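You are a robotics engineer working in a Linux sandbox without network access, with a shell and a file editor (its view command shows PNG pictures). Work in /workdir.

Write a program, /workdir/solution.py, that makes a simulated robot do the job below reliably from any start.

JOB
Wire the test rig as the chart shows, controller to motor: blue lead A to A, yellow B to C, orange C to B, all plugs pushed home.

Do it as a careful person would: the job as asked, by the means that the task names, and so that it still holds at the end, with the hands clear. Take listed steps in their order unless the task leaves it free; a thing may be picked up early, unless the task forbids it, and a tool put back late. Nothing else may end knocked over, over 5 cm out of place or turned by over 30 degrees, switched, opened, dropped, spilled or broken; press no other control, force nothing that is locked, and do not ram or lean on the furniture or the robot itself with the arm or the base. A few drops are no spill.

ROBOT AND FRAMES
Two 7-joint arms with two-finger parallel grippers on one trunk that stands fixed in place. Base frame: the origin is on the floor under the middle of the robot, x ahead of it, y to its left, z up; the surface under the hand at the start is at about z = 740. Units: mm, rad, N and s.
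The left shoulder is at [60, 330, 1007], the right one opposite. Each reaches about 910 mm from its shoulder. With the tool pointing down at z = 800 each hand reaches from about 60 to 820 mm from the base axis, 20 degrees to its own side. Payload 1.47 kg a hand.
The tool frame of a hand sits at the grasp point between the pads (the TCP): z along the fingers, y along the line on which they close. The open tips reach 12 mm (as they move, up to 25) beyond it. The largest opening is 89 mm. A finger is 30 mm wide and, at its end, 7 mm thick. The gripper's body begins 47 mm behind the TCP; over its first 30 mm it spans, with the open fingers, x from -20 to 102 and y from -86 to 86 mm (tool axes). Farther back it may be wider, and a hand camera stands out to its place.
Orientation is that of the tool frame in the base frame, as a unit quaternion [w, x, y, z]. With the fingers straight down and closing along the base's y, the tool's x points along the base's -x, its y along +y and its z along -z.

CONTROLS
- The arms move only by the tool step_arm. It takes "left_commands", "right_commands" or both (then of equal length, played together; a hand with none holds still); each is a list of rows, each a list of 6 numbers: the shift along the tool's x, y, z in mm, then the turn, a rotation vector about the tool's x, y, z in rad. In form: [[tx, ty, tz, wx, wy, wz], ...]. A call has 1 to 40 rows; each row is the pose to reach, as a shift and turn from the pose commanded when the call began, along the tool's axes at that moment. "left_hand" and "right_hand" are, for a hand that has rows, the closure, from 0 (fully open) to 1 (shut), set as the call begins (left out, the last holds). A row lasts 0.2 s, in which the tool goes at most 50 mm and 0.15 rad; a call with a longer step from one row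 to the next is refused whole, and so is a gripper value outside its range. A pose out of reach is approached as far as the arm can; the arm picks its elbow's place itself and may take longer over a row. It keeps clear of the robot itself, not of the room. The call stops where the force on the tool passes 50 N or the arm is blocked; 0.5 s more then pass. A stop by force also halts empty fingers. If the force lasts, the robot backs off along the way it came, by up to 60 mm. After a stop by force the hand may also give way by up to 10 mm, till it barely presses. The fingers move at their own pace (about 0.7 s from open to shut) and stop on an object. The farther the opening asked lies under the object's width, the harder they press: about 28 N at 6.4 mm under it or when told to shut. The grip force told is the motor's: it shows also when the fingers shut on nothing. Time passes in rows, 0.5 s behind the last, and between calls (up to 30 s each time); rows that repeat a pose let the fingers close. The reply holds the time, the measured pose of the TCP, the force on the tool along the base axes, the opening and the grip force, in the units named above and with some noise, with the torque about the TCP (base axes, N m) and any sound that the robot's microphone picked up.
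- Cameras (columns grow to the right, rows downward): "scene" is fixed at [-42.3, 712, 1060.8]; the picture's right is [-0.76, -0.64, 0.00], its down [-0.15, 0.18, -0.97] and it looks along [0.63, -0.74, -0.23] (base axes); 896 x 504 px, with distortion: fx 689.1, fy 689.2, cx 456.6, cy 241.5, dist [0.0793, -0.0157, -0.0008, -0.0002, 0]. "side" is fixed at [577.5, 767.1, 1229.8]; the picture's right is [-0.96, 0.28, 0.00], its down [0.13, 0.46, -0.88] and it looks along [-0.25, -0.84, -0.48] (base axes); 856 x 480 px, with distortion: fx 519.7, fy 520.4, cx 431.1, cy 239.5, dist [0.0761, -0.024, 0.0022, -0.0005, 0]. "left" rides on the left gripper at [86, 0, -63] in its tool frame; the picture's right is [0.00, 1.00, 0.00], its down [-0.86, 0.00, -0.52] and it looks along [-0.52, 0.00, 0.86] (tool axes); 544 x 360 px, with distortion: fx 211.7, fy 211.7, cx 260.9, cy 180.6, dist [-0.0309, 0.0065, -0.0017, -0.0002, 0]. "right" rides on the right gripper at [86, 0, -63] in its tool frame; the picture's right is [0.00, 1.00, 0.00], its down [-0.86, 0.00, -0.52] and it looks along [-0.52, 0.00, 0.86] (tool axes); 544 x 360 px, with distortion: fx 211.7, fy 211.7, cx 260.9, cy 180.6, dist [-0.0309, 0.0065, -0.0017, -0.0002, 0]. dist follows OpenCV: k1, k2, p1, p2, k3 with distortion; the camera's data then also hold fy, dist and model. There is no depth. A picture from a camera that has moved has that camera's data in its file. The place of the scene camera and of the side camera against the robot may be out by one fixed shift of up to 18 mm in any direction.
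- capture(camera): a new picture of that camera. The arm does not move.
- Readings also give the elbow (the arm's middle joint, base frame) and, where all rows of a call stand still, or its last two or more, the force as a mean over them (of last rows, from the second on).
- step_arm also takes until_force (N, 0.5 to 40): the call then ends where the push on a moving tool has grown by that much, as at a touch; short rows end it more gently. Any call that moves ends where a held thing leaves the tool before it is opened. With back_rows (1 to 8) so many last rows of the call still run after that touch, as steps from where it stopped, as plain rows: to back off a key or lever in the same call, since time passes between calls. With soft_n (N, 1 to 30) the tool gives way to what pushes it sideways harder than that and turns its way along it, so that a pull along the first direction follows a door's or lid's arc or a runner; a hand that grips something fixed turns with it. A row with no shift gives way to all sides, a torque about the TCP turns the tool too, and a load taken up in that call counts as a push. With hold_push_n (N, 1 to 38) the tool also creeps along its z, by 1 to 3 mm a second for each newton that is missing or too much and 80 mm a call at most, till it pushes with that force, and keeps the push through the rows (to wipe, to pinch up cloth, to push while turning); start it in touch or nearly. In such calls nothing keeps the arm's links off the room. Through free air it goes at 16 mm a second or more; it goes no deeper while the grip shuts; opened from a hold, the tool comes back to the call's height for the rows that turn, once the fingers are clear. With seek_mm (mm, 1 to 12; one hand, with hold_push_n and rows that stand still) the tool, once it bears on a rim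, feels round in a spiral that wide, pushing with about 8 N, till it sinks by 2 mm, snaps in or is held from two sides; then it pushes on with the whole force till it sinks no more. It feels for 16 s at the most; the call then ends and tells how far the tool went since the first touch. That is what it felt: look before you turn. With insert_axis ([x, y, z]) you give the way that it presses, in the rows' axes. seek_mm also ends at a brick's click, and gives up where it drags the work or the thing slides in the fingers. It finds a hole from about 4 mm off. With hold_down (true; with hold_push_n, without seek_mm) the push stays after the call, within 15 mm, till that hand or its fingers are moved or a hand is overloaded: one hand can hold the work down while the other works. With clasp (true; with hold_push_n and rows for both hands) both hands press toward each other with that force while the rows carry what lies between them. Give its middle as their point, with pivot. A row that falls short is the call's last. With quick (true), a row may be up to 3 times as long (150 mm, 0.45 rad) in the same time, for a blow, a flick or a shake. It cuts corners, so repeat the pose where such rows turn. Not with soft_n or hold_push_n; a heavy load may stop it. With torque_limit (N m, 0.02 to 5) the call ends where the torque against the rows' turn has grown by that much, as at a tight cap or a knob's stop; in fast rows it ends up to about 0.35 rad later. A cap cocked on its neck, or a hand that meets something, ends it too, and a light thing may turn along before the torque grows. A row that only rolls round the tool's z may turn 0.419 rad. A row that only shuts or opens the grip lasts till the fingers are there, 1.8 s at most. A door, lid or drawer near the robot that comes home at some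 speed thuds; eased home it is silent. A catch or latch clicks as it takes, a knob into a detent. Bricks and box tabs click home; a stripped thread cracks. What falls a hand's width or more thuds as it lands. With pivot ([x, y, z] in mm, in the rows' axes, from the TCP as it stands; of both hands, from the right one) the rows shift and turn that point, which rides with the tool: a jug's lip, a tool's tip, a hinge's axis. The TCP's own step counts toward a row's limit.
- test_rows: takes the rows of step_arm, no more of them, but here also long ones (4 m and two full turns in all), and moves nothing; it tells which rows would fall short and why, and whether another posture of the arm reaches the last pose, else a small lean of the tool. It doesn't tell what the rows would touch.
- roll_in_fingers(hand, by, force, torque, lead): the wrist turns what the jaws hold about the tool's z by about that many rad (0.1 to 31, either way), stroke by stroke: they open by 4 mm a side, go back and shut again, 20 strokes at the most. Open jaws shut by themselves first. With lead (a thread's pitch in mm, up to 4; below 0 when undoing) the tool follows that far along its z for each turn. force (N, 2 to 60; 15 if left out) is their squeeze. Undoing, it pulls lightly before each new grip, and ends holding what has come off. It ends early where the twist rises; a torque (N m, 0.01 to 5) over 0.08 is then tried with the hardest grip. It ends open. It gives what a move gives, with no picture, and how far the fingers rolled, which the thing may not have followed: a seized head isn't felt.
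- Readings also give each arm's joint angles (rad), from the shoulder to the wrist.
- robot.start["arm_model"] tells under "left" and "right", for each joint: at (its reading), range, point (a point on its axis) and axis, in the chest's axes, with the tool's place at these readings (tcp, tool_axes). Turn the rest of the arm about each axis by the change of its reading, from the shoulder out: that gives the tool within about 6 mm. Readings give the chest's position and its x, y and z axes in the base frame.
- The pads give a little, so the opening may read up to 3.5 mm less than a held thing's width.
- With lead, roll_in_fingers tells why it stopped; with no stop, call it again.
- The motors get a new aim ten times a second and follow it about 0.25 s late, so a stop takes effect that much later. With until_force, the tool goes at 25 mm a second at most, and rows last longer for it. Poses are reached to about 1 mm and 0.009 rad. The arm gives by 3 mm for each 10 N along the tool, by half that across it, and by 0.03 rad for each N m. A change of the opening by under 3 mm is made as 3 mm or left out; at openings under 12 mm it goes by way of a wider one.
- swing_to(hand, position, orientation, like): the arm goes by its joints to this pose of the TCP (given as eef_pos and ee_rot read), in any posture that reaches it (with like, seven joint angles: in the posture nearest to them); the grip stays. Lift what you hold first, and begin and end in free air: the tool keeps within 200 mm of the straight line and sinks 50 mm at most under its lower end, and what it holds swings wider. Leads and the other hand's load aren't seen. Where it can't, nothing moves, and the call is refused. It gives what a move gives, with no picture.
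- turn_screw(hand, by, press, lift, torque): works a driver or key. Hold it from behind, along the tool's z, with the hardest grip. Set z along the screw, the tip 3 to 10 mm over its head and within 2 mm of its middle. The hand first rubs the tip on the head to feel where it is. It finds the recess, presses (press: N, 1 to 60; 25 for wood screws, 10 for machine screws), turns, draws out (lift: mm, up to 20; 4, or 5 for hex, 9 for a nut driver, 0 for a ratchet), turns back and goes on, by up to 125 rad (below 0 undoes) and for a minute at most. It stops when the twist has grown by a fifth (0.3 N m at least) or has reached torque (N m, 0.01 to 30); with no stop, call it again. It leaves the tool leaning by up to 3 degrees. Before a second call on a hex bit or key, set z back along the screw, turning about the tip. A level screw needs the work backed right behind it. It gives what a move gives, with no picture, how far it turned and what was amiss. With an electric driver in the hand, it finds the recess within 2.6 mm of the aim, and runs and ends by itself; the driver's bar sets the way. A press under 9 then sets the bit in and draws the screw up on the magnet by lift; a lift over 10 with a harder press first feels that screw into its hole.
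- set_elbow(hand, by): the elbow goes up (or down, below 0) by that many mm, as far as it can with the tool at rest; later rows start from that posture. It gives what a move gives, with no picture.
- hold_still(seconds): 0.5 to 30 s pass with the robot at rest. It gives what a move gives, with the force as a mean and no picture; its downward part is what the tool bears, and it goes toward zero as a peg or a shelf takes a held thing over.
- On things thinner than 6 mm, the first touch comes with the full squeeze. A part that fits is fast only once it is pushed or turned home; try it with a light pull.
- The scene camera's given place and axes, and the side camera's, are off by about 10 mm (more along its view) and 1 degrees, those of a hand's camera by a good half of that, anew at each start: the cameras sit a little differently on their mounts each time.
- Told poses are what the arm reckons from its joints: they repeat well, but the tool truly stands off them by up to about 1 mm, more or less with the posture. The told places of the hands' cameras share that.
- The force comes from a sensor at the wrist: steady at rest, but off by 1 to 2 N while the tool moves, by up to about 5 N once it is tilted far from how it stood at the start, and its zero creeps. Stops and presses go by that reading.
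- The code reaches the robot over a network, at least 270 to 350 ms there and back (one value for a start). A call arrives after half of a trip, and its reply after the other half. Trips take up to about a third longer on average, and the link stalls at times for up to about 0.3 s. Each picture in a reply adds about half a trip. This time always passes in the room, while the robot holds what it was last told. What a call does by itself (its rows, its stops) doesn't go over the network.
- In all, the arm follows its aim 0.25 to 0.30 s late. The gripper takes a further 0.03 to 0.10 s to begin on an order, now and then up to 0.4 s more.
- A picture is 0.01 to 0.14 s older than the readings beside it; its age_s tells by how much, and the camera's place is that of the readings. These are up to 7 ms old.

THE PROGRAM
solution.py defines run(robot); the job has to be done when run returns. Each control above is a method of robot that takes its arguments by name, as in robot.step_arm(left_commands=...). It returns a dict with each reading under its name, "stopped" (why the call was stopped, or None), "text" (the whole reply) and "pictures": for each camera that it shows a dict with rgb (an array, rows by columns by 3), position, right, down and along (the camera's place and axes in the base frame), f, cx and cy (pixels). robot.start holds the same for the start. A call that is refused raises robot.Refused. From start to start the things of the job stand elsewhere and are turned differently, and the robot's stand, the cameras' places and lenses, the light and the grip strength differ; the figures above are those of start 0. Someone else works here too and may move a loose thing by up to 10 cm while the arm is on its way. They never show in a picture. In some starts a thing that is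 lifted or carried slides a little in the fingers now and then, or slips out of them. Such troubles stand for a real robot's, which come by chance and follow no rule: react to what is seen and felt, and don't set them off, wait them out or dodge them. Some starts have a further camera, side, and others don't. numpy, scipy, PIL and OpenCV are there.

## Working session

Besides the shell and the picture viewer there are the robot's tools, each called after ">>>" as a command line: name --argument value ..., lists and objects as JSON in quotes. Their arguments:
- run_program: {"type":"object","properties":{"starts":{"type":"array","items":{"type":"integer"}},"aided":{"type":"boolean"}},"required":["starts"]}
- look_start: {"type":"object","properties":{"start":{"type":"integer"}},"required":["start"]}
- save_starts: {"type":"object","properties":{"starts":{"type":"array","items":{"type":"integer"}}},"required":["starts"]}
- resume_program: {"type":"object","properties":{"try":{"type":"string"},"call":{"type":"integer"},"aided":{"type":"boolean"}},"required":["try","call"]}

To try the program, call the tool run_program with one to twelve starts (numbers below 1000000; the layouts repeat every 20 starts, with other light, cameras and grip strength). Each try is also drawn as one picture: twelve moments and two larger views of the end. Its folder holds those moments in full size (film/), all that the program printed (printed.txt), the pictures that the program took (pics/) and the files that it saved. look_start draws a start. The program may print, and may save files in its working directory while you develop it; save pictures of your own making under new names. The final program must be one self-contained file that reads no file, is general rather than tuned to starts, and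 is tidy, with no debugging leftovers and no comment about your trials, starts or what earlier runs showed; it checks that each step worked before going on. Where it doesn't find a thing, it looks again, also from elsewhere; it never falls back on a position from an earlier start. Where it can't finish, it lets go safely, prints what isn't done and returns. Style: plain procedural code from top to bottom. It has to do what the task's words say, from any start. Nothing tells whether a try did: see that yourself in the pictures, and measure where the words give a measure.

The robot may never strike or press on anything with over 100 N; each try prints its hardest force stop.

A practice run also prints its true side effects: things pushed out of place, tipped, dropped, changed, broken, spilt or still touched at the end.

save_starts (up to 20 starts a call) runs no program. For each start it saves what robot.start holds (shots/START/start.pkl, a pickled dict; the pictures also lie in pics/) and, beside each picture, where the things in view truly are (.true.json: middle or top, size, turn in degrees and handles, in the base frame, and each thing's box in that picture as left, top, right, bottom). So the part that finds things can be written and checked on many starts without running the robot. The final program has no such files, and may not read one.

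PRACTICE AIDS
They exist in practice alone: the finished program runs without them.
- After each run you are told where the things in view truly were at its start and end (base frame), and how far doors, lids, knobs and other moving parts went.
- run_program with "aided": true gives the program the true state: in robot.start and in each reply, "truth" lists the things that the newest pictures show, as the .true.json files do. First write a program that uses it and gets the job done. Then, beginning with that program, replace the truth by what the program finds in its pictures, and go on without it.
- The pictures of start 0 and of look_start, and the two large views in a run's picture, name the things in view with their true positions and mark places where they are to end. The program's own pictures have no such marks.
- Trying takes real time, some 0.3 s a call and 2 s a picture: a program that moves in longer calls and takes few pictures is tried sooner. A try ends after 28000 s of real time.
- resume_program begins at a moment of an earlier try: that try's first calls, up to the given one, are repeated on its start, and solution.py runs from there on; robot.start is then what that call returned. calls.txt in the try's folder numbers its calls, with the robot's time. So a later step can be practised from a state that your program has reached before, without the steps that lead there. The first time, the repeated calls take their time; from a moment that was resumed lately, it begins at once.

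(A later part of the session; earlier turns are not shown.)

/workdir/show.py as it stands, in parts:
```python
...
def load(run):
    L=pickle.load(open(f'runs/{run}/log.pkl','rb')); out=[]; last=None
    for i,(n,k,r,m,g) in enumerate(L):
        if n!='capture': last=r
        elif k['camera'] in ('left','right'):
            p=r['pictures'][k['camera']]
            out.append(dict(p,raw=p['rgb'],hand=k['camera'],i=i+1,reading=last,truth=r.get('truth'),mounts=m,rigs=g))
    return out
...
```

>>> run_program --starts '[1000,1001,1002,1003,1004,1005,1006,1007,1008,1009]'

```text
start 1000: the program ran to its end; ended at 805 s after 413 calls; force stops 0; side effects: none; picture: runs/020_start1000/film.png
truly, at the start (base frame, mm): blue phase lead middle [432.0, 241.0, 750.0]; blue bullet plug middle [524.0, 264.0, 753.0], turned -90.0 degrees; blue bullet plug middle [524.0, 220.0, 753.0], turned -89.0 degrees; yellow phase lead middle [431.0, 331.0, 750.0]; yellow bullet plug middle [523.0, 354.0, 753.0], turned -90.0 degrees; yellow bullet plug middle [523.0, 310.0, 753.0], turned -89.0 degrees; orange phase lead middle [416.0, -358.0, 750.0]; orange bullet plug middle [503.0, -322.0, 753.0], turned -81.0 degrees; orange bullet plug middle [510.0, -366.0, 753.0], turned -81.0 degrees; first lead board middle [456.0, 286.0, 743.0], turned -89.0 degrees; motor test rig middle [521.0, -3.0, 774.0], turned -94.0 degrees; second lead board middle [440.0, -355.0, 743.0], turned -81.0 degrees; wiring chart middle [711.0, 4.0, 873.0], turned -87.0 degrees
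truly, at the end (base frame, mm): blue phase lead middle [390.0, 29.0, 764.0]; blue bullet plug middle [455.0, -43.0, 776.0], turned -95.0 degrees; blue bullet plug middle [464.0, 99.0, 776.0], turned -91.0 degrees; yellow phase lead middle [385.0, -6.0, 764.0]; yellow bullet plug middle [452.0, -99.0, 776.0], turned -95.0 degrees; yellow bullet plug middle [462.0, 72.0, 776.0], turned -92.0 degrees; orange phase lead middle [377.0, -13.0, 774.0]; orange bullet plug middle [454.0, -71.0, 776.0], turned -94.0 degrees; orange bullet plug middle [460.0, 44.0, 775.0], turned -92.0 degrees; second lead board middle [440.0, -355.0, 743.0], turned -81.0 degrees; first lead board middle [456.0, 286.0, 743.0], turned -89.0 degrees; motor test rig middle [522.0, -4.0, 774.0], turned -93.0 degrees; wing nut middle [473.0, 371.0, 545.0], turned -90.0 degrees
All six plugs are home.

start 1001: the program ran to its end; ended at 809 s after 402 calls; force stops 0; side effects: none; picture: runs/020_start1001/film.png
truly, at the start (base frame, mm): blue phase lead middle [440.0, 358.0, 750.0]; blue bullet plug middle [534.0, 351.0, 753.0], turned -108.0 degrees; blue bullet plug middle [521.0, 309.0, 753.0], turned -108.0 degrees; yellow phase lead middle [468.0, 444.0, 750.0]; yellow bullet plug middle [563.0, 436.0, 753.0], turned -108.0 degrees; yellow bullet plug middle [549.0, 394.0, 753.0], turned -108.0 degrees; orange phase lead middle [412.0, -264.0, 750.0]; orange bullet plug middle [505.0, -249.0, 753.0], turned -95.0 degrees; orange bullet plug middle [502.0, -293.0, 753.0], turned -94.0 degrees; first lead board middle [478.0, 394.0, 743.0], turned -108.0 degrees; motor test rig middle [522.0, 96.0, 774.0], turned -93.0 degrees; second lead board middle [436.0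, -266.0, 743.0], turned -95.0 degrees; wiring chart middle [744.0, 65.0, 873.0], turned -88.0 degrees
truly, at the end (base frame, mm): blue phase lead middle [392.0, 126.0, 764.0]; blue bullet plug middle [458.0, 55.0, 776.0], turned -94.0 degrees; blue bullet plug middle [464.0, 198.0, 776.0], turned -90.0 degrees; yellow phase lead middle [387.0, 92.0, 764.0]; yellow bullet plug middle [456.0, -1.0, 776.0], turned -95.0 degrees; yellow bullet plug middle [463.0, 170.0, 776.0], turned -91.0 degrees; orange phase lead middle [379.0, 84.0, 773.0]; orange bullet plug middle [457.0, 27.0, 776.0], turned -93.0 degrees; orange bullet plug middle [462.0, 142.0, 776.0], turned -91.0 degrees; second lead board middle [436.0, -266.0, 743.0], turned -95.0 degrees; first lead board middle [478.0, 395.0, 743.0], turned -108.0 degrees; motor test rig middle [525.0, 96.0, 774.0], turned -92.0 degrees
All six plugs are home.

start 1002: the program ran to its end; ended at 758 s after 381 calls; force stops 0; side effects: none; picture: runs/020_start1002/film.png
truly, at the start (base frame, mm): blue phase lead middle [479.0, 233.0, 750.0]; blue bullet plug middle [549.0, 298.0, 753.0], turned -61.0 degrees; blue bullet plug middle [570.0, 259.0, 753.0], turned -60.0 degrees; yellow phase lead middle [435.0, 312.0, 750.0]; yellow bullet plug middle [504.0, 376.0, 753.0], turned -61.0 degrees; yellow bullet plug middle [526.0, 338.0, 753.0], turned -60.0 degrees; orange phase lead middle [488.0, -347.0, 750.0]; orange bullet plug middle [576.0, -313.0, 753.0], turned -82.0 degrees; orange bullet plug middle [583.0, -357.0, 753.0], turned -82.0 degrees; second lead board middle [513.0, -344.0, 743.0], turned -82.0 degrees; first lead board middle [478.0, 284.0, 743.0], turned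 -61.0 degrees; motor test rig middle [562.0, -30.0, 774.0], turned -94.0 degrees
truly, at the end (base frame, mm): blue phase lead middle [433.0, 1.0, 760.0]; blue bullet plug middle [500.0, -72.0, 776.0], turned -94.0 degrees; blue bullet plug middle [505.0, 71.0, 776.0], turned -90.0 degrees; yellow phase lead middle [434.0, -40.0, 767.0]; yellow bullet plug middle [498.0, -128.0, 776.0], turned -93.0 degrees; yellow bullet plug middle [504.0, 44.0, 776.0], turned -92.0 degrees; orange phase lead middle [422.0, -41.0, 773.0]; orange bullet plug middle [499.0, -100.0, 776.0], turned -94.0 degrees; orange bullet plug middle [504.0, 16.0, 776.0], turned -92.0 degrees; first lead board middle [478.0, 284.0, 743.0], turned -61.0 degrees; second lead board middle [513.0, -344.0, 743.0], turned -82.0 degrees; motor test rig middle [566.0, -31.0, 774.0], turned -92.0 degrees
All six plugs are home.

start 1003: the program ran to its end; ended at 765 s after 398 calls; force stops 0; side effects: none; picture: runs/020_start1003/film.png
truly, at the start (base frame, mm): blue phase lead middle [421.0, 227.0, 750.0]; blue bullet plug middle [515.0, 238.0, 753.0], turned -97.0 degrees; blue bullet plug middle [510.0, 194.0, 753.0], turned -97.0 degrees; yellow phase lead middle [432.0, 316.0, 750.0]; yellow bullet plug middle [526.0, 327.0, 753.0], turned -97.0 degrees; yellow bullet plug middle [520.0, 283.0, 753.0], turned -97.0 degrees; orange phase lead middle [444.0, -307.0, 750.0]; orange bullet plug middle [529.0, -267.0, 753.0], turned -78.0 degrees; orange bullet plug middle [538.0, -310.0, 753.0], turned -78.0 degrees; motor test rig middle [517.0, -28.0, 774.0], turned -91.0 degrees; second lead board middle [468.0, -302.0, 743.0], turned -78.0 degrees; first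 lead board middle [451.0, 269.0, 743.0], turned -97.0 degrees; wiring chart middle [741.0, -43.0, 873.0], turned -86.0 degrees
truly, at the end (base frame, mm): blue phase lead middle [384.0, 0.0, 763.0]; blue bullet plug middle [452.0, -70.0, 776.0], turned -93.0 degrees; blue bullet plug middle [454.0, 72.0, 776.0], turned -89.0 degrees; yellow phase lead middle [380.0, -35.0, 764.0]; yellow bullet plug middle [451.0, -126.0, 776.0], turned -93.0 degrees; yellow bullet plug middle [454.0, 45.0, 775.0], turned -92.0 degrees; orange phase lead middle [372.0, -43.0, 773.0]; orange bullet plug middle [451.0, -99.0, 776.0], turned -92.0 degrees; orange bullet plug middle [453.0, 17.0, 776.0], turned -90.0 degrees; second lead board middle [468.0, -302.0, 743.0], turned -78.0 degrees; first lead board middle [451.0, 269.0, 743.0], turned -97.0 degrees; motor test rig middle [517.0, -28.0, 774.0], turned -91.0 degrees
All six plugs are home.

start 1004: the program ran to its end; ended at 770 s after 382 calls; force stops 0; side effects: none; picture: runs/020_start1004/film.png
truly, at the start (base frame, mm): blue phase lead middle [423.0, 230.0, 750.0]; blue bullet plug middle [516.0, 242.0, 753.0], turned -96.0 degrees; blue bullet plug middle [511.0, 198.0, 753.0], turned -96.0 degrees; yellow phase lead middle [432.0, 320.0, 750.0]; yellow bullet plug middle [526.0, 331.0, 753.0], turned -96.0 degrees; yellow bullet plug middle [521.0, 287.0, 753.0], turned -96.0 degrees; orange phase lead middle [459.0, -356.0, 750.0]; orange bullet plug middle [528.0, -290.0, 753.0], turned -59.0 degrees; orange bullet plug middle [550.0, -328.0, 753.0], turned -59.0 degrees; second lead board middle [481.0, -343.0, 743.0], turned -59.0 degrees; motor test rig middle [516.0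, 7.0, 774.0], turned -88.0 degrees; first lead board middle [452.0, 272.0, 743.0], turned -96.0 degrees; wiring chart middle [700.0, 12.0, 873.0], turned -88.0 degrees
truly, at the end (base frame, mm): blue phase lead middle [382.0, 26.0, 760.0]; blue bullet plug middle [456.0, -40.0, 776.0], turned -88.0 degrees; blue bullet plug middle [447.0, 103.0, 776.0], turned -85.0 degrees; yellow phase lead middle [385.0, -14.0, 768.0]; yellow bullet plug middle [459.0, -96.0, 776.0], turned -89.0 degrees; yellow bullet plug middle [449.0, 75.0, 776.0], turned -85.0 degrees; orange phase lead middle [375.0, -17.0, 774.0]; orange bullet plug middle [457.0, -68.0, 776.0], turned -88.0 degrees; orange bullet plug middle [451.0, 47.0, 776.0], turned -86.0 degrees; first lead board middle [452.0, 272.0, 743.0], turned -96.0 degrees; second lead board middle [481.0, -343.0, 743.0], turned -59.0 degrees; motor test rig middle [518.0, 7.0, 774.0], turned -87.0 degrees
All six plugs are home.

start 1005: the program ran to its end; ended at 832 s after 415 calls; force stops 0; side effects: none; picture: runs/020_start1005/film.png
truly, at the start (base frame, mm): blue phase lead middle [475.0, 294.0, 750.0]; blue bullet plug middle [557.0, 340.0, 753.0], turned -74.0 degrees; blue bullet plug middle [569.0, 298.0, 753.0], turned -74.0 degrees; yellow phase lead middle [450.0, 381.0, 750.0]; yellow bullet plug middle [532.0, 427.0, 753.0], turned -74.0 degrees; yellow bullet plug middle [544.0, 385.0, 753.0], turned -74.0 degrees; orange phase lead middle [457.0, -304.0, 750.0]; orange bullet plug middle [551.0, -313.0, 753.0], turned -109.0 degrees; orange bullet plug middle [537.0, -355.0, 753.0], turned -109.0 degrees; first lead board middle [486.0, 344.0, 743.0], turned -74.0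 degrees; motor test rig middle [569.0, 41.0, 774.0], turned -87.0 degrees; second lead board middle [480.0, -312.0, 743.0], turned -109.0 degrees; wiring chart middle [780.0, 44.0, 873.0], turned -85.0 degrees
truly, at the end (base frame, mm): blue phase lead middle [435.0, 59.0, 760.0]; blue bullet plug middle [509.0, -7.0, 776.0], turned -88.0 degrees; blue bullet plug middle [500.0, 136.0, 776.0], turned -84.0 degrees; yellow phase lead middle [439.0, 18.0, 768.0]; yellow bullet plug middle [513.0, -62.0, 776.0], turned -89.0 degrees; yellow bullet plug middle [502.0, 108.0, 776.0], turned -84.0 degrees; orange phase lead middle [428.0, 15.0, 774.0]; orange bullet plug middle [512.0, -35.0, 776.0], turned -87.0 degrees; orange bullet plug middle [504.0, 80.0, 776.0], turned -85.0 degrees; first lead board middle [486.0, 344.0, 743.0], turned -74.0 degrees; second lead board middle [480.0, -312.0, 743.0], turned -109.0 degrees; motor test rig middle [571.0, 41.0, 774.0], turned -86.0 degrees
All six plugs are home.

start 1006: the program ran to its end; ended at 974 s after 486 calls; force stops 0; side effects: none; picture: runs/020_start1006/film.png
truly, at the start (base frame, mm): blue phase lead middle [437.0, 257.0, 750.0]; blue bullet plug middle [531.0, 259.0, 753.0], turned -103.0 degrees; blue bullet plug middle [522.0, 216.0, 753.0], turned -102.0 degrees; yellow phase lead middle [456.0, 346.0, 750.0]; yellow bullet plug middle [551.0, 347.0, 753.0], turned -103.0 degrees; yellow bullet plug middle [541.0, 304.0, 753.0], turned -102.0 degrees; orange phase lead middle [403.0, -358.0, 750.0]; orange bullet plug middle [498.0, -359.0, 753.0], turned -104.0 degrees; orange bullet plug middle [487.0, -402.0, 753.0], turned -104.0 degrees; first lead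 board middle [470.0, 296.0, 743.0], turned -103.0 degrees; motor test rig middle [506.0, -25.0, 774.0], turned -100.0 degrees; second lead board middle [427.0, -364.0, 743.0], turned -104.0 degrees; wiring chart middle [730.0, -47.0, 873.0], turned -88.0 degrees
truly, at the end (base frame, mm): blue phase lead middle [383.0, 20.0, 760.0]; blue bullet plug middle [442.0, -60.0, 776.0], turned -100.0 degrees; blue bullet plug middle [461.0, 82.0, 776.0], turned -96.0 degrees; yellow phase lead middle [377.0, -21.0, 767.0]; yellow bullet plug middle [434.0, -115.0, 776.0], turned -100.0 degrees; yellow bullet plug middle [458.0, 54.0, 776.0], turned -97.0 degrees; orange phase lead middle [367.0, -22.0, 773.0]; orange bullet plug middle [438.0, -88.0, 776.0], turned -99.0 degrees; orange bullet plug middle [454.0, 27.0, 776.0], turned -97.0 degrees; second lead board middle [427.0, -364.0, 743.0], turned -104.0 degrees; first lead board middle [470.0, 297.0, 743.0], turned -103.0 degrees; motor test rig middle [512.0, -26.0, 774.0], turned -98.0 degrees
All six plugs are home.

start 1007: the program ran to its end; ended at 663 s after 316 calls; force stops 0; side effects: none; picture: runs/020_start1007/film.png
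truly, at the start (base frame, mm): blue phase lead middle [533.0, 335.0, 750.0]; blue bullet plug middle [611.0, 388.0, 753.0], turned -69.0 degrees; blue bullet plug middle [626.0, 347.0, 753.0], turned -69.0 degrees; yellow phase lead middle [500.0, 419.0, 750.0]; yellow bullet plug middle [578.0, 472.0, 753.0], turned -69.0 degrees; yellow bullet plug middle [594.0, 431.0, 753.0], turned -69.0 degrees; orange phase lead middle [521.0, -238.0, 750.0]; orange bullet plug middle [610.0, -207.0, 753.0], turned -84.0 degrees; orange bullet plug middle [615.0, -251.0, 753.0], turned -84.0 degrees; second lead board middle [545.0, -235.0, 743.0], turned -84.0 degrees; motor test rig middle [607.0, 102.0, 774.0], turned -91.0 degrees
truly, at the end (base frame, mm): blue phase lead middle [473.0, 132.0, 760.0]; blue bullet plug middle [542.0, 60.0, 776.0], turned -93.0 degrees; blue bullet plug middle [544.0, 203.0, 776.0], turned -89.0 degrees; yellow phase lead middle [474.0, 90.0, 768.0]; yellow bullet plug middle [541.0, 4.0, 776.0], turned -92.0 degrees; yellow bullet plug middle [544.0, 175.0, 776.0], turned -90.0 degrees; orange phase lead middle [463.0, 89.0, 774.0]; orange bullet plug middle [542.0, 32.0, 776.0], turned -92.0 degrees; orange bullet plug middle [544.0, 147.0, 776.0], turned -91.0 degrees; first lead board middle [539.0, 386.0, 743.0], turned -69.0 degrees; second lead board middle [545.0, -235.0, 743.0], turned -84.0 degrees; motor test rig middle [607.0, 102.0, 774.0], turned -91.0 degrees
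All six plugs are home.

start 1008: the program ran to its end; ended at 794 s after 381 calls; force stops 0; side effects: none; picture: runs/020_start1008/film.png
truly, at the start (base frame, mm): blue phase lead middle [421.0, 325.0, 750.0]; blue bullet plug middle [515.0, 325.0, 753.0], turned -104.0 degrees; blue bullet plug middle [505.0, 282.0, 753.0], turned -104.0 degrees; yellow phase lead middle [442.0, 413.0, 750.0]; yellow bullet plug middle [537.0, 412.0, 753.0], turned -104.0 degrees; yellow bullet plug middle [526.0, 369.0, 753.0], turned -104.0 degrees; orange phase lead middle [436.0, -264.0, 750.0]; orange bullet plug middle [530.0, -279.0, 753.0], turned -113.0 degrees; orange bullet plug middle [513.0, -320.0, 753.0], turned -113.0 degrees; first lead board middle [455.0, 363.0, 743.0], turned -104.0 degrees; motor test rig middle [516.0, 52.0, 774.0], turned -85.0 degrees; second lead board middle [459.0, -273.0, 743.0], turned -113.0 degrees; wiring chart middle [703.0, 9.0, 873.0], turned -89.0 degrees
truly, at the end (base frame, mm): blue phase lead middle [381.0, 65.0, 764.0]; blue bullet plug middle [455.0, 3.0, 776.0], turned -87.0 degrees; blue bullet plug middle [443.0, 146.0, 776.0], turned -83.0 degrees; yellow phase lead middle [380.0, 31.0, 764.0]; yellow bullet plug middle [460.0, -52.0, 776.0], turned -87.0 degrees; yellow bullet plug middle [446.0, 118.0, 776.0], turned -85.0 degrees; orange phase lead middle [373.0, 23.0, 774.0]; orange bullet plug middle [458.0, -24.0, 776.0], turned -87.0 degrees; orange bullet plug middle [448.0, 90.0, 776.0], turned -85.0 degrees; first lead board middle [455.0, 363.0, 743.0], turned -104.0 degrees; second lead board middle [459.0, -273.0, 743.0], turned -113.0 degrees; motor test rig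 middle [516.0, 52.0, 774.0], turned -85.0 degrees
All six plugs are home.

start 1009: the program ran to its end; ended at 780 s after 387 calls; force stops 0; side effects: none; picture: runs/020_start1009/film.png
truly, at the start (base frame, mm): blue phase lead middle [477.0, 281.0, 750.0]; blue bullet plug middle [568.0, 306.0, 753.0], turned -88.0 degrees; blue bullet plug middle [570.0, 262.0, 753.0], turned -88.0 degrees; yellow phase lead middle [474.0, 371.0, 750.0]; yellow bullet plug middle [565.0, 396.0, 753.0], turned -88.0 degrees; yellow bullet plug middle [567.0, 352.0, 753.0], turned -88.0 degrees; orange phase lead middle [505.0, -370.0, 750.0]; orange bullet plug middle [579.0, -311.0, 753.0], turned -64.0 degrees; orange bullet plug middle [598.0, -351.0, 753.0], turned -64.0 degrees; motor test rig middle [560.0, -52.0, 774.0], turned -89.0 degrees; second lead board middle [528.0, -360.0, 743.0], turned -64.0 degrees; first lead board middle [500.0, 327.0, 743.0], turned -88.0 degrees; wiring chart middle [792.0, -6.0, 873.0], turned -95.0 degrees
truly, at the end (base frame, mm): blue phase lead middle [430.0, -36.0, 764.0]; blue bullet plug middle [503.0, -100.0, 776.0], turned -88.0 degrees; blue bullet plug middle [494.0, 43.0, 776.0], turned -84.0 degrees; yellow phase lead middle [429.0, -71.0, 764.0]; yellow bullet plug middle [507.0, -156.0, 776.0], turned -88.0 degrees; yellow bullet plug middle [496.0, 15.0, 776.0], turned -86.0 degrees; orange phase lead middle [422.0, -79.0, 774.0]; orange bullet plug middle [505.0, -128.0, 776.0], turned -87.0 degrees; orange bullet plug middle [498.0, -13.0, 776.0], turned -86.0 degrees; first lead board middle [500.0, 327.0, 743.0], turned -88.0 degrees; second lead board middle [528.0, -360.0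, 743.0], turned -64.0 degrees; motor test rig middle [565.0, -52.0, 774.0], turned -86.0 degrees
All six plugs are home.
```

```bash
cd /workdir; cp solution.py final_v20.py; ls runs/020_start1006 runs/020_start1006/film | head -40; cat > chk.py <<'E'
import numpy as np,sys
# start: rig x y yaw | blue motor, blue ctrl, yellow motor, yellow ctrl, orange motor, orange ctrl
for l in sys.stdin:
    v=np.array(l.split(),float); a=np.radians(v[3]+90); R=np.array([[np.cos(a),np.sin(a)],[-np.sin(a),np.cos(a)]])
    p=(v[4:].reshape(-1,2)-v[1:3])@R.T
    # rig yaw is rounded to a degree: refit it from the plugs
    k=np.polyfit(p[:,1],p[:,0],1); res=p[:,0]-k[0]*p[:,1]
    print(int(v[0]),'depth',res.round(1),'y off',(p[:,1]+k[0]*p[:,0]-[-44,100,-100,72,-72,44]).round(0))
E
python chk.py <<'E'
1000 522 -4 -93 455 -43 464 99 452 -99 462 72 454 -71 460 44
1001 525 96 -92 458 55 464 198 456 -1 463 170 457 27 462 142
1002 566 -31 -92 500 -72 505 71 498 -128 504 44 499 -100 504 16
1003 517 -28 -91 452 -70 454 72 451 -126 454 45 451 -99 453 17
1004 518 7 -87 456 -40 447 103 459 -96 449 75 457 -68 451 47
1005 571 41 -86 509 -7 500 136 513 -62 502 108 512 -35 504 80
1006 512 -26 -98 442 -60 461 82 434 -115 458 54 438 -88 454 27
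1007 607 102 -91 542 60 544 203 541 4 544 175 542 32 544 147
1008 516 52 -85 455 3 443 146 460 -52 446 118 458 -24 448 90
1009 565 -52 -86 503 -100 494 43 507 -156 496 15 505 -128 498 -13
E
```

```text
runs/020_start1006:
calls.txt
film
film.png
pics
printed.txt
solution.py

runs/020_start1006/film:
00_0s.png
01_44s.png
02_86s.png
03_125s.png
04_179s.png
05_249s.png
06_312s.png
07_434s.png
08_601s.png
09_743s.png
10_868s.png
11_974s.png
1000 depth [-64.6 -64.  -64.3 -64.4 -63.9 -64.7] y off [ 1. -1.  1.  0.  1.  0.]
1001 depth [-65.2 -65.2 -64.9 -65.  -65.1 -64.8] y off [ 0. -1.  0. -1.  0. -1.]
1002 depth [-64.5 -64.7 -64.4 -64.7 -64.5 -63.7] y off [ 1. -0.  1.  1.  1.  1.]
1003 depth [-64.3 -64.6 -64.4 -64.2 -64.8 -64.7] y off [ 1. -1.  1. -0. -0. -0.]
1004 depth [-64.6 -65.3 -64.9 -64.9 -65.3 -64.5] y off [ 1. -0.  1. -0.  1. -0.]
1005 depth [-65.  -64.6 -64.7 -64.4 -63.9 -64.3] y off [ 0. -1.  1. -1.  0. -1.]
1006 depth [-64.7 -65.3 -65.1 -64.5 -64.8 -64.7] y off [ 1. -0.  1. -0.  0.  1.]
1007 depth [-64.3 -64.6 -64.5 -64.1 -63.9 -63.7] y off [1. 0. 1. 0. 1. 0.]
1008 depth [-64.9 -64.8 -64.6 -64.2 -64.2 -64.5] y off [ 0. -0.  1. -0.  1. -0.]
1009 depth [-64.9 -64.8 -64.5 -64.6 -64.7 -64.4] y off [ 0. -1. -0. -1. -0. -1.]
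```

View /workdir/runs/020_start1006/film.png

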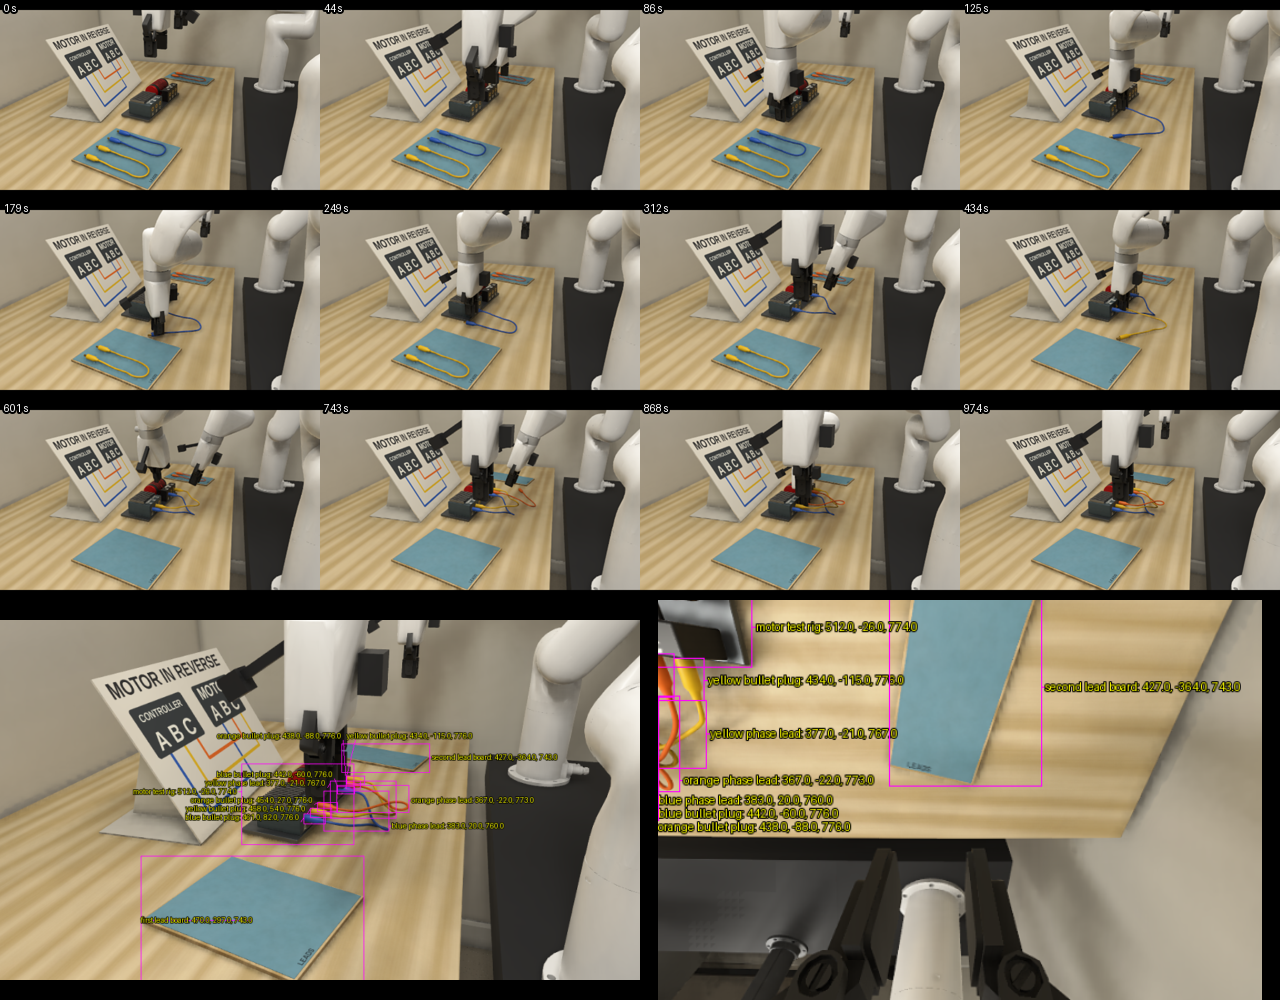

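>>> run_program --starts '[2010,2011,2012,2013,2014,2015,2016,2017,2018,2019]'

```text
start 2010: the program ran to its end; ended at 755 s after 385 calls; force stops 0; side effects: none; picture: runs/021_start2010/film.png
truly, at the start (base frame, mm): blue phase lead middle [559.0, 216.0, 750.0]; blue bullet plug middle [631.0, 277.0, 753.0], turned -64.0 degrees; blue bullet plug middle [651.0, 238.0, 753.0], turned -63.0 degrees; yellow phase lead middle [519.0, 297.0, 750.0]; yellow bullet plug middle [591.0, 358.0, 753.0], turned -64.0 degrees; yellow bullet plug middle [611.0, 318.0, 753.0], turned -63.0 degrees; orange phase lead middle [544.0, -425.0, 750.0]; orange bullet plug middle [608.0, -355.0, 753.0], turned -56.0 degrees; orange bullet plug middle [633.0, -391.0, 753.0], turned -55.0 degrees; first lead board middle [561.0, 267.0, 743.0], turned -63.0 degrees; motor test rig middle [621.0, -54.0, 774.0], turned -89.0 degrees; second lead board middle [565.0, -411.0, 743.0], turned -56.0 degrees
truly, at the end (base frame, mm): blue phase lead middle [495.0, -37.0, 762.0]; blue bullet plug middle [565.0, -101.0, 776.0], turned -88.0 degrees; blue bullet plug middle [557.0, 42.0, 776.0], turned -85.0 degrees; yellow phase lead middle [486.0, -66.0, 766.0]; yellow bullet plug middle [567.0, -156.0, 776.0], turned -89.0 degrees; yellow bullet plug middle [559.0, 14.0, 776.0], turned -86.0 degrees; orange phase lead middle [484.0, -78.0, 776.0]; orange bullet plug middle [566.0, -129.0, 776.0], turned -88.0 degrees; orange bullet plug middle [560.0, -13.0, 776.0], turned -87.0 degrees; second lead board middle [565.0, -411.0, 743.0], turned -56.0 degrees; first lead board middle [561.0, 267.0, 743.0], turned -63.0 degrees; motor test rig middle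 [627.0, -54.0, 774.0], turned -87.0 degrees
All six plugs are home.

start 2011: the program ran to its end; ended at 903 s after 445 calls; force stops 0; side effects: none; picture: runs/021_start2011/film.png
truly, at the start (base frame, mm): blue phase lead middle [467.0, 178.0, 750.0]; blue bullet plug middle [552.0, 220.0, 753.0], turned -77.0 degrees; blue bullet plug middle [562.0, 177.0, 753.0], turned -77.0 degrees; yellow phase lead middle [447.0, 266.0, 750.0]; yellow bullet plug middle [533.0, 308.0, 753.0], turned -77.0 degrees; yellow bullet plug middle [542.0, 265.0, 753.0], turned -77.0 degrees; orange phase lead middle [485.0, -355.0, 750.0]; orange bullet plug middle [563.0, -301.0, 753.0], turned -69.0 degrees; orange bullet plug middle [579.0, -342.0, 753.0], turned -69.0 degrees; first lead board middle [481.0, 227.0, 743.0], turned -77.0 degrees; motor test rig middle [587.0, -44.0, 774.0], turned -91.0 degrees; second lead board middle [508.0, -346.0, 743.0], turned -69.0 degrees
truly, at the end (base frame, mm): blue phase lead middle [455.0, -19.0, 761.0]; blue bullet plug middle [527.0, -89.0, 776.0], turned -91.0 degrees; blue bullet plug middle [524.0, 54.0, 776.0], turned -87.0 degrees; yellow phase lead middle [458.0, -62.0, 768.0]; yellow bullet plug middle [528.0, -145.0, 776.0], turned -91.0 degrees; yellow bullet plug middle [524.0, 26.0, 776.0], turned -87.0 degrees; orange phase lead middle [447.0, -63.0, 773.0]; orange bullet plug middle [527.0, -117.0, 776.0], turned -90.0 degrees; orange bullet plug middle [525.0, -2.0, 776.0], turned -89.0 degrees; second lead board middle [508.0, -346.0, 743.0], turned -69.0 degrees; first lead board middle [481.0, 227.0, 743.0], turned -77.0 degrees; motor test rig middle [590.0, -44.0,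 774.0], turned -89.0 degrees
All six plugs are home.

start 2012: the program ran to its end; ended at 713 s after 352 calls; force stops 0; side effects: none; picture: runs/021_start2012/film.png
truly, at the start (base frame, mm): blue phase lead middle [478.0, 197.0, 750.0]; blue bullet plug middle [572.0, 207.0, 753.0], turned -98.0 degrees; blue bullet plug middle [566.0, 163.0, 753.0], turned -97.0 degrees; yellow phase lead middle [489.0, 286.0, 750.0]; yellow bullet plug middle [583.0, 296.0, 753.0], turned -98.0 degrees; yellow bullet plug middle [578.0, 252.0, 753.0], turned -97.0 degrees; orange phase lead middle [494.0, -419.0, 750.0]; orange bullet plug middle [564.0, -355.0, 753.0], turned -61.0 degrees; orange bullet plug middle [586.0, -394.0, 753.0], turned -61.0 degrees; first lead board middle [508.0, 238.0, 743.0], turned -97.0 degrees; motor test rig middle [568.0, -72.0, 774.0], turned -91.0 degrees; second lead board middle [516.0, -407.0, 743.0], turned -61.0 degrees; wiring chart middle [778.0, -57.0, 873.0], turned -96.0 degrees
truly, at the end (base frame, mm): blue phase lead middle [438.0, -41.0, 759.0]; blue bullet plug middle [505.0, -113.0, 776.0], turned -94.0 degrees; blue bullet plug middle [510.0, 29.0, 776.0], turned -90.0 degrees; yellow phase lead middle [434.0, -79.0, 768.0]; yellow bullet plug middle [503.0, -169.0, 776.0], turned -94.0 degrees; yellow bullet plug middle [509.0, 2.0, 776.0], turned -90.0 degrees; orange phase lead middle [425.0, -84.0, 776.0]; orange bullet plug middle [504.0, -141.0, 776.0], turned -93.0 degrees; orange bullet plug middle [508.0, -26.0, 775.0], turned -91.0 degrees; second lead board middle [516.0, -407.0, 743.0], turned -61.0 degrees; first lead board middle [508.0, 238.0, 743.0], turned -97.0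 degrees; motor test rig middle [571.0, -72.0, 774.0], turned -92.0 degrees
All six plugs are home.

start 2013: the program ran to its end; ended at 723 s after 353 calls; force stops 0; side effects: none; picture: runs/021_start2013/film.png
truly, at the start (base frame, mm): blue phase lead middle [460.0, 268.0, 750.0]; blue bullet plug middle [548.0, 303.0, 753.0], turned -82.0 degrees; blue bullet plug middle [554.0, 259.0, 753.0], turned -82.0 degrees; yellow phase lead middle [447.0, 357.0, 750.0]; yellow bullet plug middle [535.0, 392.0, 753.0], turned -82.0 degrees; yellow bullet plug middle [541.0, 348.0, 753.0], turned -82.0 degrees; orange phase lead middle [421.0, -355.0, 750.0]; orange bullet plug middle [515.0, -343.0, 753.0], turned -96.0 degrees; orange bullet plug middle [510.0, -387.0, 753.0], turned -96.0 degrees; first lead board middle [478.0, 316.0, 743.0], turned -82.0 degrees; motor test rig middle [508.0, -3.0, 774.0], turned -103.0 degrees; second lead board middle [445.0, -358.0, 743.0], turned -96.0 degrees; roll bar middle [498.0, 254.0, 570.0], turned -90.0 degrees; wiring chart middle [721.0, -37.0, 873.0], turned -88.0 degrees
truly, at the end (base frame, mm): blue phase lead middle [383.0, 55.0, 760.0]; blue bullet plug middle [435.0, -31.0, 776.0], turned -105.0 degrees; blue bullet plug middle [468.0, 108.0, 776.0], turned -101.0 degrees; yellow phase lead middle [376.0, 13.0, 768.0]; yellow bullet plug middle [422.0, -85.0, 776.0], turned -105.0 degrees; yellow bullet plug middle [462.0, 81.0, 776.0], turned -102.0 degrees; orange phase lead middle [364.0, 14.0, 774.0]; orange bullet plug middle [429.0, -58.0, 776.0], turned -105.0 degrees; orange bullet plug middle [456.0, 54.0, 776.0], turned -102.0 degrees; second lead board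 middle [445.0, -358.0, 743.0], turned -96.0 degrees; first lead board middle [478.0, 316.0, 743.0], turned -82.0 degrees; roll bar middle [498.0, 254.0, 570.0], turned -90.0 degrees; motor test rig middle [508.0, -3.0, 774.0], turned -103.0 degrees; white jerrycan middle [483.0, 307.0, 557.0], turned -90.0 degrees
All six plugs are home.

start 2014: the program ran to its end; ended at 805 s after 411 calls; force stops 0; side effects: none; picture: runs/021_start2014/film.png
truly, at the start (base frame, mm): blue phase lead middle [414.0, 207.0, 750.0]; blue bullet plug middle [508.0, 200.0, 753.0], turned -108.0 degrees; blue bullet plug middle [495.0, 158.0, 753.0], turned -108.0 degrees; yellow phase lead middle [441.0, 293.0, 750.0]; yellow bullet plug middle [536.0, 286.0, 753.0], turned -108.0 degrees; yellow bullet plug middle [522.0, 244.0, 753.0], turned -108.0 degrees; orange phase lead middle [454.0, -379.0, 750.0]; orange bullet plug middle [548.0, -371.0, 753.0], turned -98.0 degrees; orange bullet plug middle [542.0, -414.0, 753.0], turned -98.0 degrees; first lead board middle [451.0, 243.0, 743.0], turned -108.0 degrees; motor test rig middle [533.0, -65.0, 774.0], turned -90.0 degrees; second lead board middle [478.0, -383.0, 743.0], turned -98.0 degrees; wiring chart middle [712.0, -49.0, 873.0], turned -93.0 degrees
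truly, at the end (base frame, mm): blue phase lead middle [400.0, -38.0, 759.0]; blue bullet plug middle [469.0, -108.0, 776.0], turned -92.0 degrees; blue bullet plug middle [469.0, 34.0, 776.0], turned -88.0 degrees; yellow phase lead middle [400.0, -79.0, 767.0]; yellow bullet plug middle [469.0, -164.0, 776.0], turned -92.0 degrees; yellow bullet plug middle [469.0, 6.0, 776.0], turned -88.0 degrees; orange phase lead middle [389.0, -81.0, 774.0]; orange bullet plug middle [469.0, -137.0, 776.0], turned -92.0 degrees; orange bullet plug middle [469.0, -21.0, 776.0], turned -90.0 degrees; second lead board middle [478.0, -383.0, 743.0], turned -98.0 degrees; first lead board middle [451.0, 243.0, 743.0], turned -108.0 degrees; motor test rig middle [534.0, -65.0, 774.0], turned -90.0 degrees
All six plugs are home.

start 2015: the program ran to its end; ended at 778 s after 388 calls; force stops 0; side effects: none; picture: runs/021_start2015/film.png
truly, at the start (base frame, mm): blue phase lead middle [436.0, 281.0, 750.0]; blue bullet plug middle [527.0, 308.0, 753.0], turned -87.0 degrees; blue bullet plug middle [529.0, 264.0, 753.0], turned -87.0 degrees; yellow phase lead middle [431.0, 371.0, 750.0]; yellow bullet plug middle [522.0, 398.0, 753.0], turned -87.0 degrees; yellow bullet plug middle [524.0, 354.0, 753.0], turned -87.0 degrees; orange phase lead middle [430.0, -340.0, 750.0]; orange bullet plug middle [524.0, -329.0, 753.0], turned -97.0 degrees; orange bullet plug middle [519.0, -373.0, 753.0], turned -97.0 degrees; motor test rig middle [516.0, -18.0, 774.0], turned -91.0 degrees; first lead board middle [458.0, 327.0, 743.0], turned -87.0 degrees; wiring chart middle [742.0, -17.0, 873.0], turned -106.0 degrees; second lead board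 middle [455.0, -343.0, 743.0], turned -97.0 degrees
truly, at the end (base frame, mm): blue phase lead middle [389.0, 7.0, 762.0]; blue bullet plug middle [453.0, -61.0, 776.0], turned -92.0 degrees; blue bullet plug middle [456.0, 82.0, 776.0], turned -89.0 degrees; yellow phase lead middle [378.0, -22.0, 765.0]; yellow bullet plug middle [452.0, -117.0, 776.0], turned -93.0 degrees; yellow bullet plug middle [455.0, 54.0, 775.0], turned -89.0 degrees; orange phase lead middle [374.0, -33.0, 774.0]; orange bullet plug middle [453.0, -89.0, 776.0], turned -93.0 degrees; orange bullet plug middle [455.0, 26.0, 776.0], turned -90.0 degrees; second lead board middle [455.0, -343.0, 743.0], turned -97.0 degrees; first lead board middle [458.0, 327.0, 743.0], turned -87.0 degrees; motor test rig middle [519.0, -19.0, 774.0], turned -91.0 degrees
All six plugs are home.

start 2016: the program ran to its end; ended at 883 s after 445 calls; force stops 0; side effects: none; picture: runs/021_start2016/film.png
truly, at the start (base frame, mm): blue phase lead middle [444.0, 239.0, 750.0]; blue bullet plug middle [538.0, 237.0, 753.0], turned -105.0 degrees; blue bullet plug middle [527.0, 194.0, 753.0], turned -105.0 degrees; yellow phase lead middle [467.0, 327.0, 750.0]; yellow bullet plug middle [562.0, 323.0, 753.0], turned -105.0 degrees; yellow bullet plug middle [550.0, 281.0, 753.0], turned -105.0 degrees; orange phase lead middle [444.0, -382.0, 750.0]; orange bullet plug middle [533.0, -349.0, 753.0], turned -83.0 degrees; orange bullet plug middle [538.0, -392.0, 753.0], turned -82.0 degrees; motor test rig middle [511.0, -80.0, 774.0], turned -91.0 degrees; first lead board middle [479.0, 276.0, 743.0], turned -105.0 degrees; second lead board middle [469.0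, -379.0, 743.0], turned -82.0 degrees; wiring chart middle [719.0, -88.0, 873.0], turned -90.0 degrees
truly, at the end (base frame, mm): blue phase lead middle [380.0, -54.0, 760.0]; blue bullet plug middle [451.0, -124.0, 776.0], turned -91.0 degrees; blue bullet plug middle [449.0, 19.0, 776.0], turned -87.0 degrees; yellow phase lead middle [381.0, -95.0, 768.0]; yellow bullet plug middle [451.0, -180.0, 776.0], turned -92.0 degrees; yellow bullet plug middle [450.0, -9.0, 776.0], turned -89.0 degrees; orange phase lead middle [371.0, -98.0, 775.0]; orange bullet plug middle [451.0, -152.0, 776.0], turned -91.0 degrees; orange bullet plug middle [450.0, -37.0, 776.0], turned -89.0 degrees; second lead board middle [468.0, -379.0, 743.0], turned -82.0 degrees; first lead board middle [479.0, 276.0, 743.0], turned -105.0 degrees; motor test rig middle [515.0, -80.0, 774.0], turned -89.0 degrees
All six plugs are home.

start 2017: the program ran to its end; ended at 820 s after 409 calls; force stops 0; side effects: none; picture: runs/021_start2017/film.png
truly, at the start (base frame, mm): blue phase lead middle [407.0, 262.0, 750.0]; blue bullet plug middle [497.0, 292.0, 753.0], turned -85.0 degrees; blue bullet plug middle [500.0, 248.0, 753.0], turned -85.0 degrees; yellow phase lead middle [399.0, 352.0, 750.0]; yellow bullet plug middle [489.0, 382.0, 753.0], turned -85.0 degrees; yellow bullet plug middle [493.0, 338.0, 753.0], turned -85.0 degrees; orange phase lead middle [416.0, -334.0, 750.0]; orange bullet plug middle [510.0, -325.0, 753.0], turned -98.0 degrees; orange bullet plug middle [504.0, -368.0, 753.0], turned -98.0 degrees; first lead board middle [428.0, 309.0, 743.0], turned -85.0 degrees; motor test rig middle [515.0, -15.0, 774.0], turned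 -95.0 degrees; second lead board middle [440.0, -337.0, 743.0], turned -98.0 degrees; wiring chart middle [719.0, 5.0, 873.0], turned -97.0 degrees
truly, at the end (base frame, mm): blue phase lead middle [387.0, 17.0, 764.0]; blue bullet plug middle [452.0, -55.0, 776.0], turned -95.0 degrees; blue bullet plug middle [460.0, 87.0, 776.0], turned -91.0 degrees; yellow phase lead middle [382.0, -18.0, 764.0]; yellow bullet plug middle [449.0, -111.0, 776.0], turned -95.0 degrees; yellow bullet plug middle [458.0, 60.0, 776.0], turned -92.0 degrees; orange phase lead middle [374.0, -25.0, 774.0]; orange bullet plug middle [451.0, -83.0, 776.0], turned -94.0 degrees; orange bullet plug middle [457.0, 32.0, 776.0], turned -92.0 degrees; first lead board middle [428.0, 309.0, 743.0], turned -85.0 degrees; second lead board middle [440.0, -337.0, 743.0], turned -98.0 degrees; motor test rig middle [519.0, -15.0, 774.0], turned -93.0 degrees
All six plugs are home.

start 2018: the program ran to its end; ended at 772 s after 384 calls; force stops 0; side effects: none; picture: runs/021_start2018/film.png
truly, at the start (base frame, mm): blue phase lead middle [428.0, 248.0, 750.0]; blue bullet plug middle [522.0, 253.0, 753.0], turned -101.0 degrees; blue bullet plug middle [514.0, 210.0, 753.0], turned -100.0 degrees; yellow phase lead middle [444.0, 337.0, 750.0]; yellow bullet plug middle [539.0, 341.0, 753.0], turned -101.0 degrees; yellow bullet plug middle [531.0, 298.0, 753.0], turned -100.0 degrees; orange phase lead middle [441.0, -350.0, 750.0]; orange bullet plug middle [518.0, -295.0, 753.0], turned -68.0 degrees; orange bullet plug middle [534.0, -336.0, 753.0], turned -68.0 degrees; second lead board middle [463.0, -341.0, 743.0], turned -68.0 degrees;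 motor test rig middle [507.0, 13.0, 774.0], turned -101.0 degrees; first lead board middle [460.0, 288.0, 743.0], turned -101.0 degrees
truly, at the end (base frame, mm): blue phase lead middle [384.0, 59.0, 762.0]; blue bullet plug middle [436.0, -19.0, 776.0], turned -101.0 degrees; blue bullet plug middle [462.0, 122.0, 776.0], turned -98.0 degrees; yellow phase lead middle [368.0, 32.0, 766.0]; yellow bullet plug middle [426.0, -73.0, 776.0], turned -103.0 degrees; yellow bullet plug middle [457.0, 94.0, 776.0], turned -99.0 degrees; orange phase lead middle [363.0, 22.0, 775.0]; orange bullet plug middle [431.0, -46.0, 776.0], turned -101.0 degrees; orange bullet plug middle [452.0, 67.0, 776.0], turned -100.0 degrees; second lead board middle [463.0, -341.0, 743.0], turned -68.0 degrees; first lead board middle [460.0, 288.0, 743.0], turned -101.0 degrees; motor test rig middle [508.0, 12.0, 774.0], turned -100.0 degrees
All six plugs are home.

start 2019: the program ran to its end; ended at 883 s after 466 calls; force stops 0; side effects: none; picture: runs/021_start2019/film.png
truly, at the start (base frame, mm): blue phase lead middle [465.0, 280.0, 750.0]; blue bullet plug middle [559.0, 284.0, 753.0], turned -101.0 degrees; blue bullet plug middle [550.0, 241.0, 753.0], turned -101.0 degrees; yellow phase lead middle [482.0, 369.0, 750.0]; yellow bullet plug middle [576.0, 372.0, 753.0], turned -101.0 degrees; yellow bullet plug middle [568.0, 329.0, 753.0], turned -101.0 degrees; orange phase lead middle [463.0, -363.0, 750.0]; orange bullet plug middle [548.0, -320.0, 753.0], turned -76.0 degrees; orange bullet plug middle [558.0, -363.0, 753.0], turned -76.0 degrees; first lead board middle [497.0, 320.0, 743.0], turned -101.0 degrees; motor test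 rig middle [558.0, -27.0, 774.0], turned -90.0 degrees; second lead board middle [487.0, -358.0, 743.0], turned -76.0 degrees
truly, at the end (base frame, mm): blue phase lead middle [432.0, -10.0, 762.0]; blue bullet plug middle [500.0, -74.0, 776.0], turned -88.0 degrees; blue bullet plug middle [494.0, 69.0, 776.0], turned -85.0 degrees; yellow phase lead middle [423.0, -40.0, 763.0]; yellow bullet plug middle [503.0, -129.0, 776.0], turned -90.0 degrees; yellow bullet plug middle [495.0, 41.0, 776.0], turned -86.0 degrees; orange phase lead middle [419.0, -51.0, 772.0]; orange bullet plug middle [502.0, -102.0, 776.0], turned -88.0 degrees; orange bullet plug middle [496.0, 14.0, 776.0], turned -87.0 degrees; second lead board middle [487.0, -358.0, 743.0], turned -76.0 degrees; first lead board middle [497.0, 320.0, 743.0], turned -101.0 degrees; motor test rig middle [563.0, -27.0, 774.0], turned -87.0 degrees
All six plugs are home.
```

```bash
cd /workdir; python chk.py <<'E'
2010 627 -54 -87 565 -101 557 42 567 -156 559 14 566 -129 560 -13
2011 590 -44 -89 527 -89 524 54 528 -145 524 26 527 -117 525 -2
2012 571 -72 -92 505 -113 510 29 503 -169 509 2 504 -141 508 -26
2013 508 -3 -103 435 -31 468 108 422 -85 462 81 429 -58 456 54
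2014 534 -65 -90 469 -108 469 34 469 -164 469 6 469 -137 469 -21
2015 519 -19 -91 453 -61 456 82 452 -117 455 54 453 -89 455 26
2016 515 -80 -89 451 -124 449 19 451 -180 450 -9 451 -152 450 -37
2017 519 -15 -93 452 -55 460 87 449 -111 458 60 451 -83 457 32
2018 508 12 -100 436 -19 462 122 426 -73 457 94 431 -46 452 67
2019 563 -27 -87 500 -74 494 69 503 -129 495 41 502 -102 496 14
E
cat > seq.py <<'E'
import glob,json,sys,numpy as np,re
for run in sorted(glob.glob('runs/02[01]_*')):
    s=''
    for f in sorted(glob.glob(run+'/pics/*.json'),key=lambda f:int(re.findall(r'(\d+)_\w+\.json',f)[0])):
        if not re.search('left|right',f) or 'true' in f: continue
        j=json.load(open(f)); z=j['position'][2]; az=j['along'][2]
        s+='i' if az<-0.93 else 'C' if z<863 else 'p' if z<900 else 'c' if abs(z-904)<1.6 else '.'
    print(run[9:],s[13:])
E
python seq.py; cmp solution.py runs/021_start2019/solution.py && cmp solution.py runs/020_start1000/solution.py && echo same
```

```text
2010 depth [-64.3 -65.  -65.1 -64.5 -64.7 -64.8] y off [ 0. -1.  1. -1.  0.  0.]
2011 depth [-63.9 -64.  -64.1 -64.5 -64.5 -64.1] y off [ 0. -1.  0. -1.  0. -1.]
2012 depth [-64.5 -64.5 -64.6 -64.6 -64.5 -64.6] y off [ 1. -1.  1. -0.  1. -0.]
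2013 depth [-64.5 -64.7 -64.6 -64.3 -64.  -63.8] y off [-0. -1.  0. -1.  0. -1.]
2014 depth [-65. -65. -65. -65. -65. -65.] y off [ 1. -1.  1. -1.  0. -0.]
2015 depth [-65.2 -64.9 -65.2 -65.3 -64.7 -64.8] y off [ 1. -0.  1. -0.  1. -0.]
2016 depth [-64.4 -65.1 -64.9 -64.3 -64.7 -64.6] y off [ 1. -0.  1. -0.  1. -0.]
2017 depth [-64.8 -64.4 -64.7 -64.9 -64.3 -64.4] y off [ 0. -1.  0. -0.  0. -0.]
2018 depth [-65.2 -65.3 -65.2 -65.1 -65.2 -65.1] y off [ 0. -0.  1. -1.  1. -0.]
2019 depth [-65.1 -64.5 -64.7 -64.8 -64.4 -65. ] y off [-0. -1.  1. -1. -0.  0.]
start1000 ...p.Ci..p.Cii..pcCii..p.Ci...pcCii..pcCiiiiiiii
start1001 ...pcCi..pi..pcCii..pcCi..pcCi...pcCii..pcCiiiiiiii
start1002 ...pcCi..p.Cii..pcCii..pcCii...pcCi..pcCiiiiiii
start1003 ...pcCi..pi..pcCi..p.Cii..p.Ci...pcCii..pcCiiiiiiii
start1004 ...p.Cii..pcCi..pcCi..pcCi...pcCii..pcCiiiiiiii
start1005 ...pcCii..p.Ci..pcCi..pcCii...pcCii..pcCiiiiiiii
start1006 ...pcCi..pi..pi..p.Cii..pcCii..p.Cii...p.Cii..pcCiiiiiiii
start1007 ...pcCi..pcCi..pcCi..p.Cii...pcCi..pcCiiiiiii
start1008 ...p.Ci..pcCii..pcCi..p.Cii...p.Ci..pcCiiiiiiii
start1009 ...pcCii..pcCii..pcCi..pcCii...pcCi..pcCiiiiiii
start2010 ...pcCii..pcCi..p.Cii..pcCii...pcCi..pcCiiiiiii
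start2011 ...pcCii..p.Cii..p.Ci..pcCii...pcCii..p.Ciiiiiiii
start2012 ...p.Ci..p.Ci..p.Ci..pcCi...pcCii..pcCiiiiiiii
start2013 ...pcCi..pcCi..pcCii..p.Ci...pcCi..pcCiiiiiiii
start2014 ...p.Ci..pcCi..pcCii..pcCii...pcCii..pcCiiiiiiii
start2015 ...p.Cii..p.Ci..p.Cii..p.Ci...pcCi..pcCiiiiiiii
start2016 ...pcCi..pcCii..p.Cii..p.Cii...pcCii..pcCiiiiiiii
start2017 ...p.Ci..pcCii..pcCii..pcCi...pcCii..pcCiiiiiiii
start2018 ...pcCi..pcCii..pcCii..p.Ci...pcCi..pcCiiiiiiii
start2019 ...pcCii.i.....pcCii..pcCi..p.Cii...pcCii..pcCi..iiiiiiii
same
```

```bash
cd /workdir; cat > t22.py <<'E'
import glob,re,cv2,numpy as np,sys
def pics(run): return [f for f in sorted(glob.glob(f'runs/{run}/pics/*.png'),key=lambda f:int(re.findall(r'(\d+)_\w+\.png',f)[0])) if re.search('left|right',f)][13:]
ims=[]
for a in sys.argv[1:]:
    run,idx=a.split(':')
    for i in idx.split(','):
        f=pics(run)[int(i)]; im=cv2.imread(f); cv2.putText(im,run[9:]+' '+f.split('/')[-1][:-4],(5,350),0,.8,(0,0,255),2); ims.append(cv2.resize(im,None,fx=.7,fy=.7,interpolation=cv2.INTER_AREA))
while len(ims)%4: ims.append(0*ims[0])
cv2.imwrite('v/a.png',np.vstack([np.hstack(ims[i:i+4]) for i in range(0,len(ims),4)]))
E
python t22.py 021_start2019:6,7,8,9,10,11,12,13,14,15,-11,-10,-9,-8,-7,-6
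```

```text
(no output)
```

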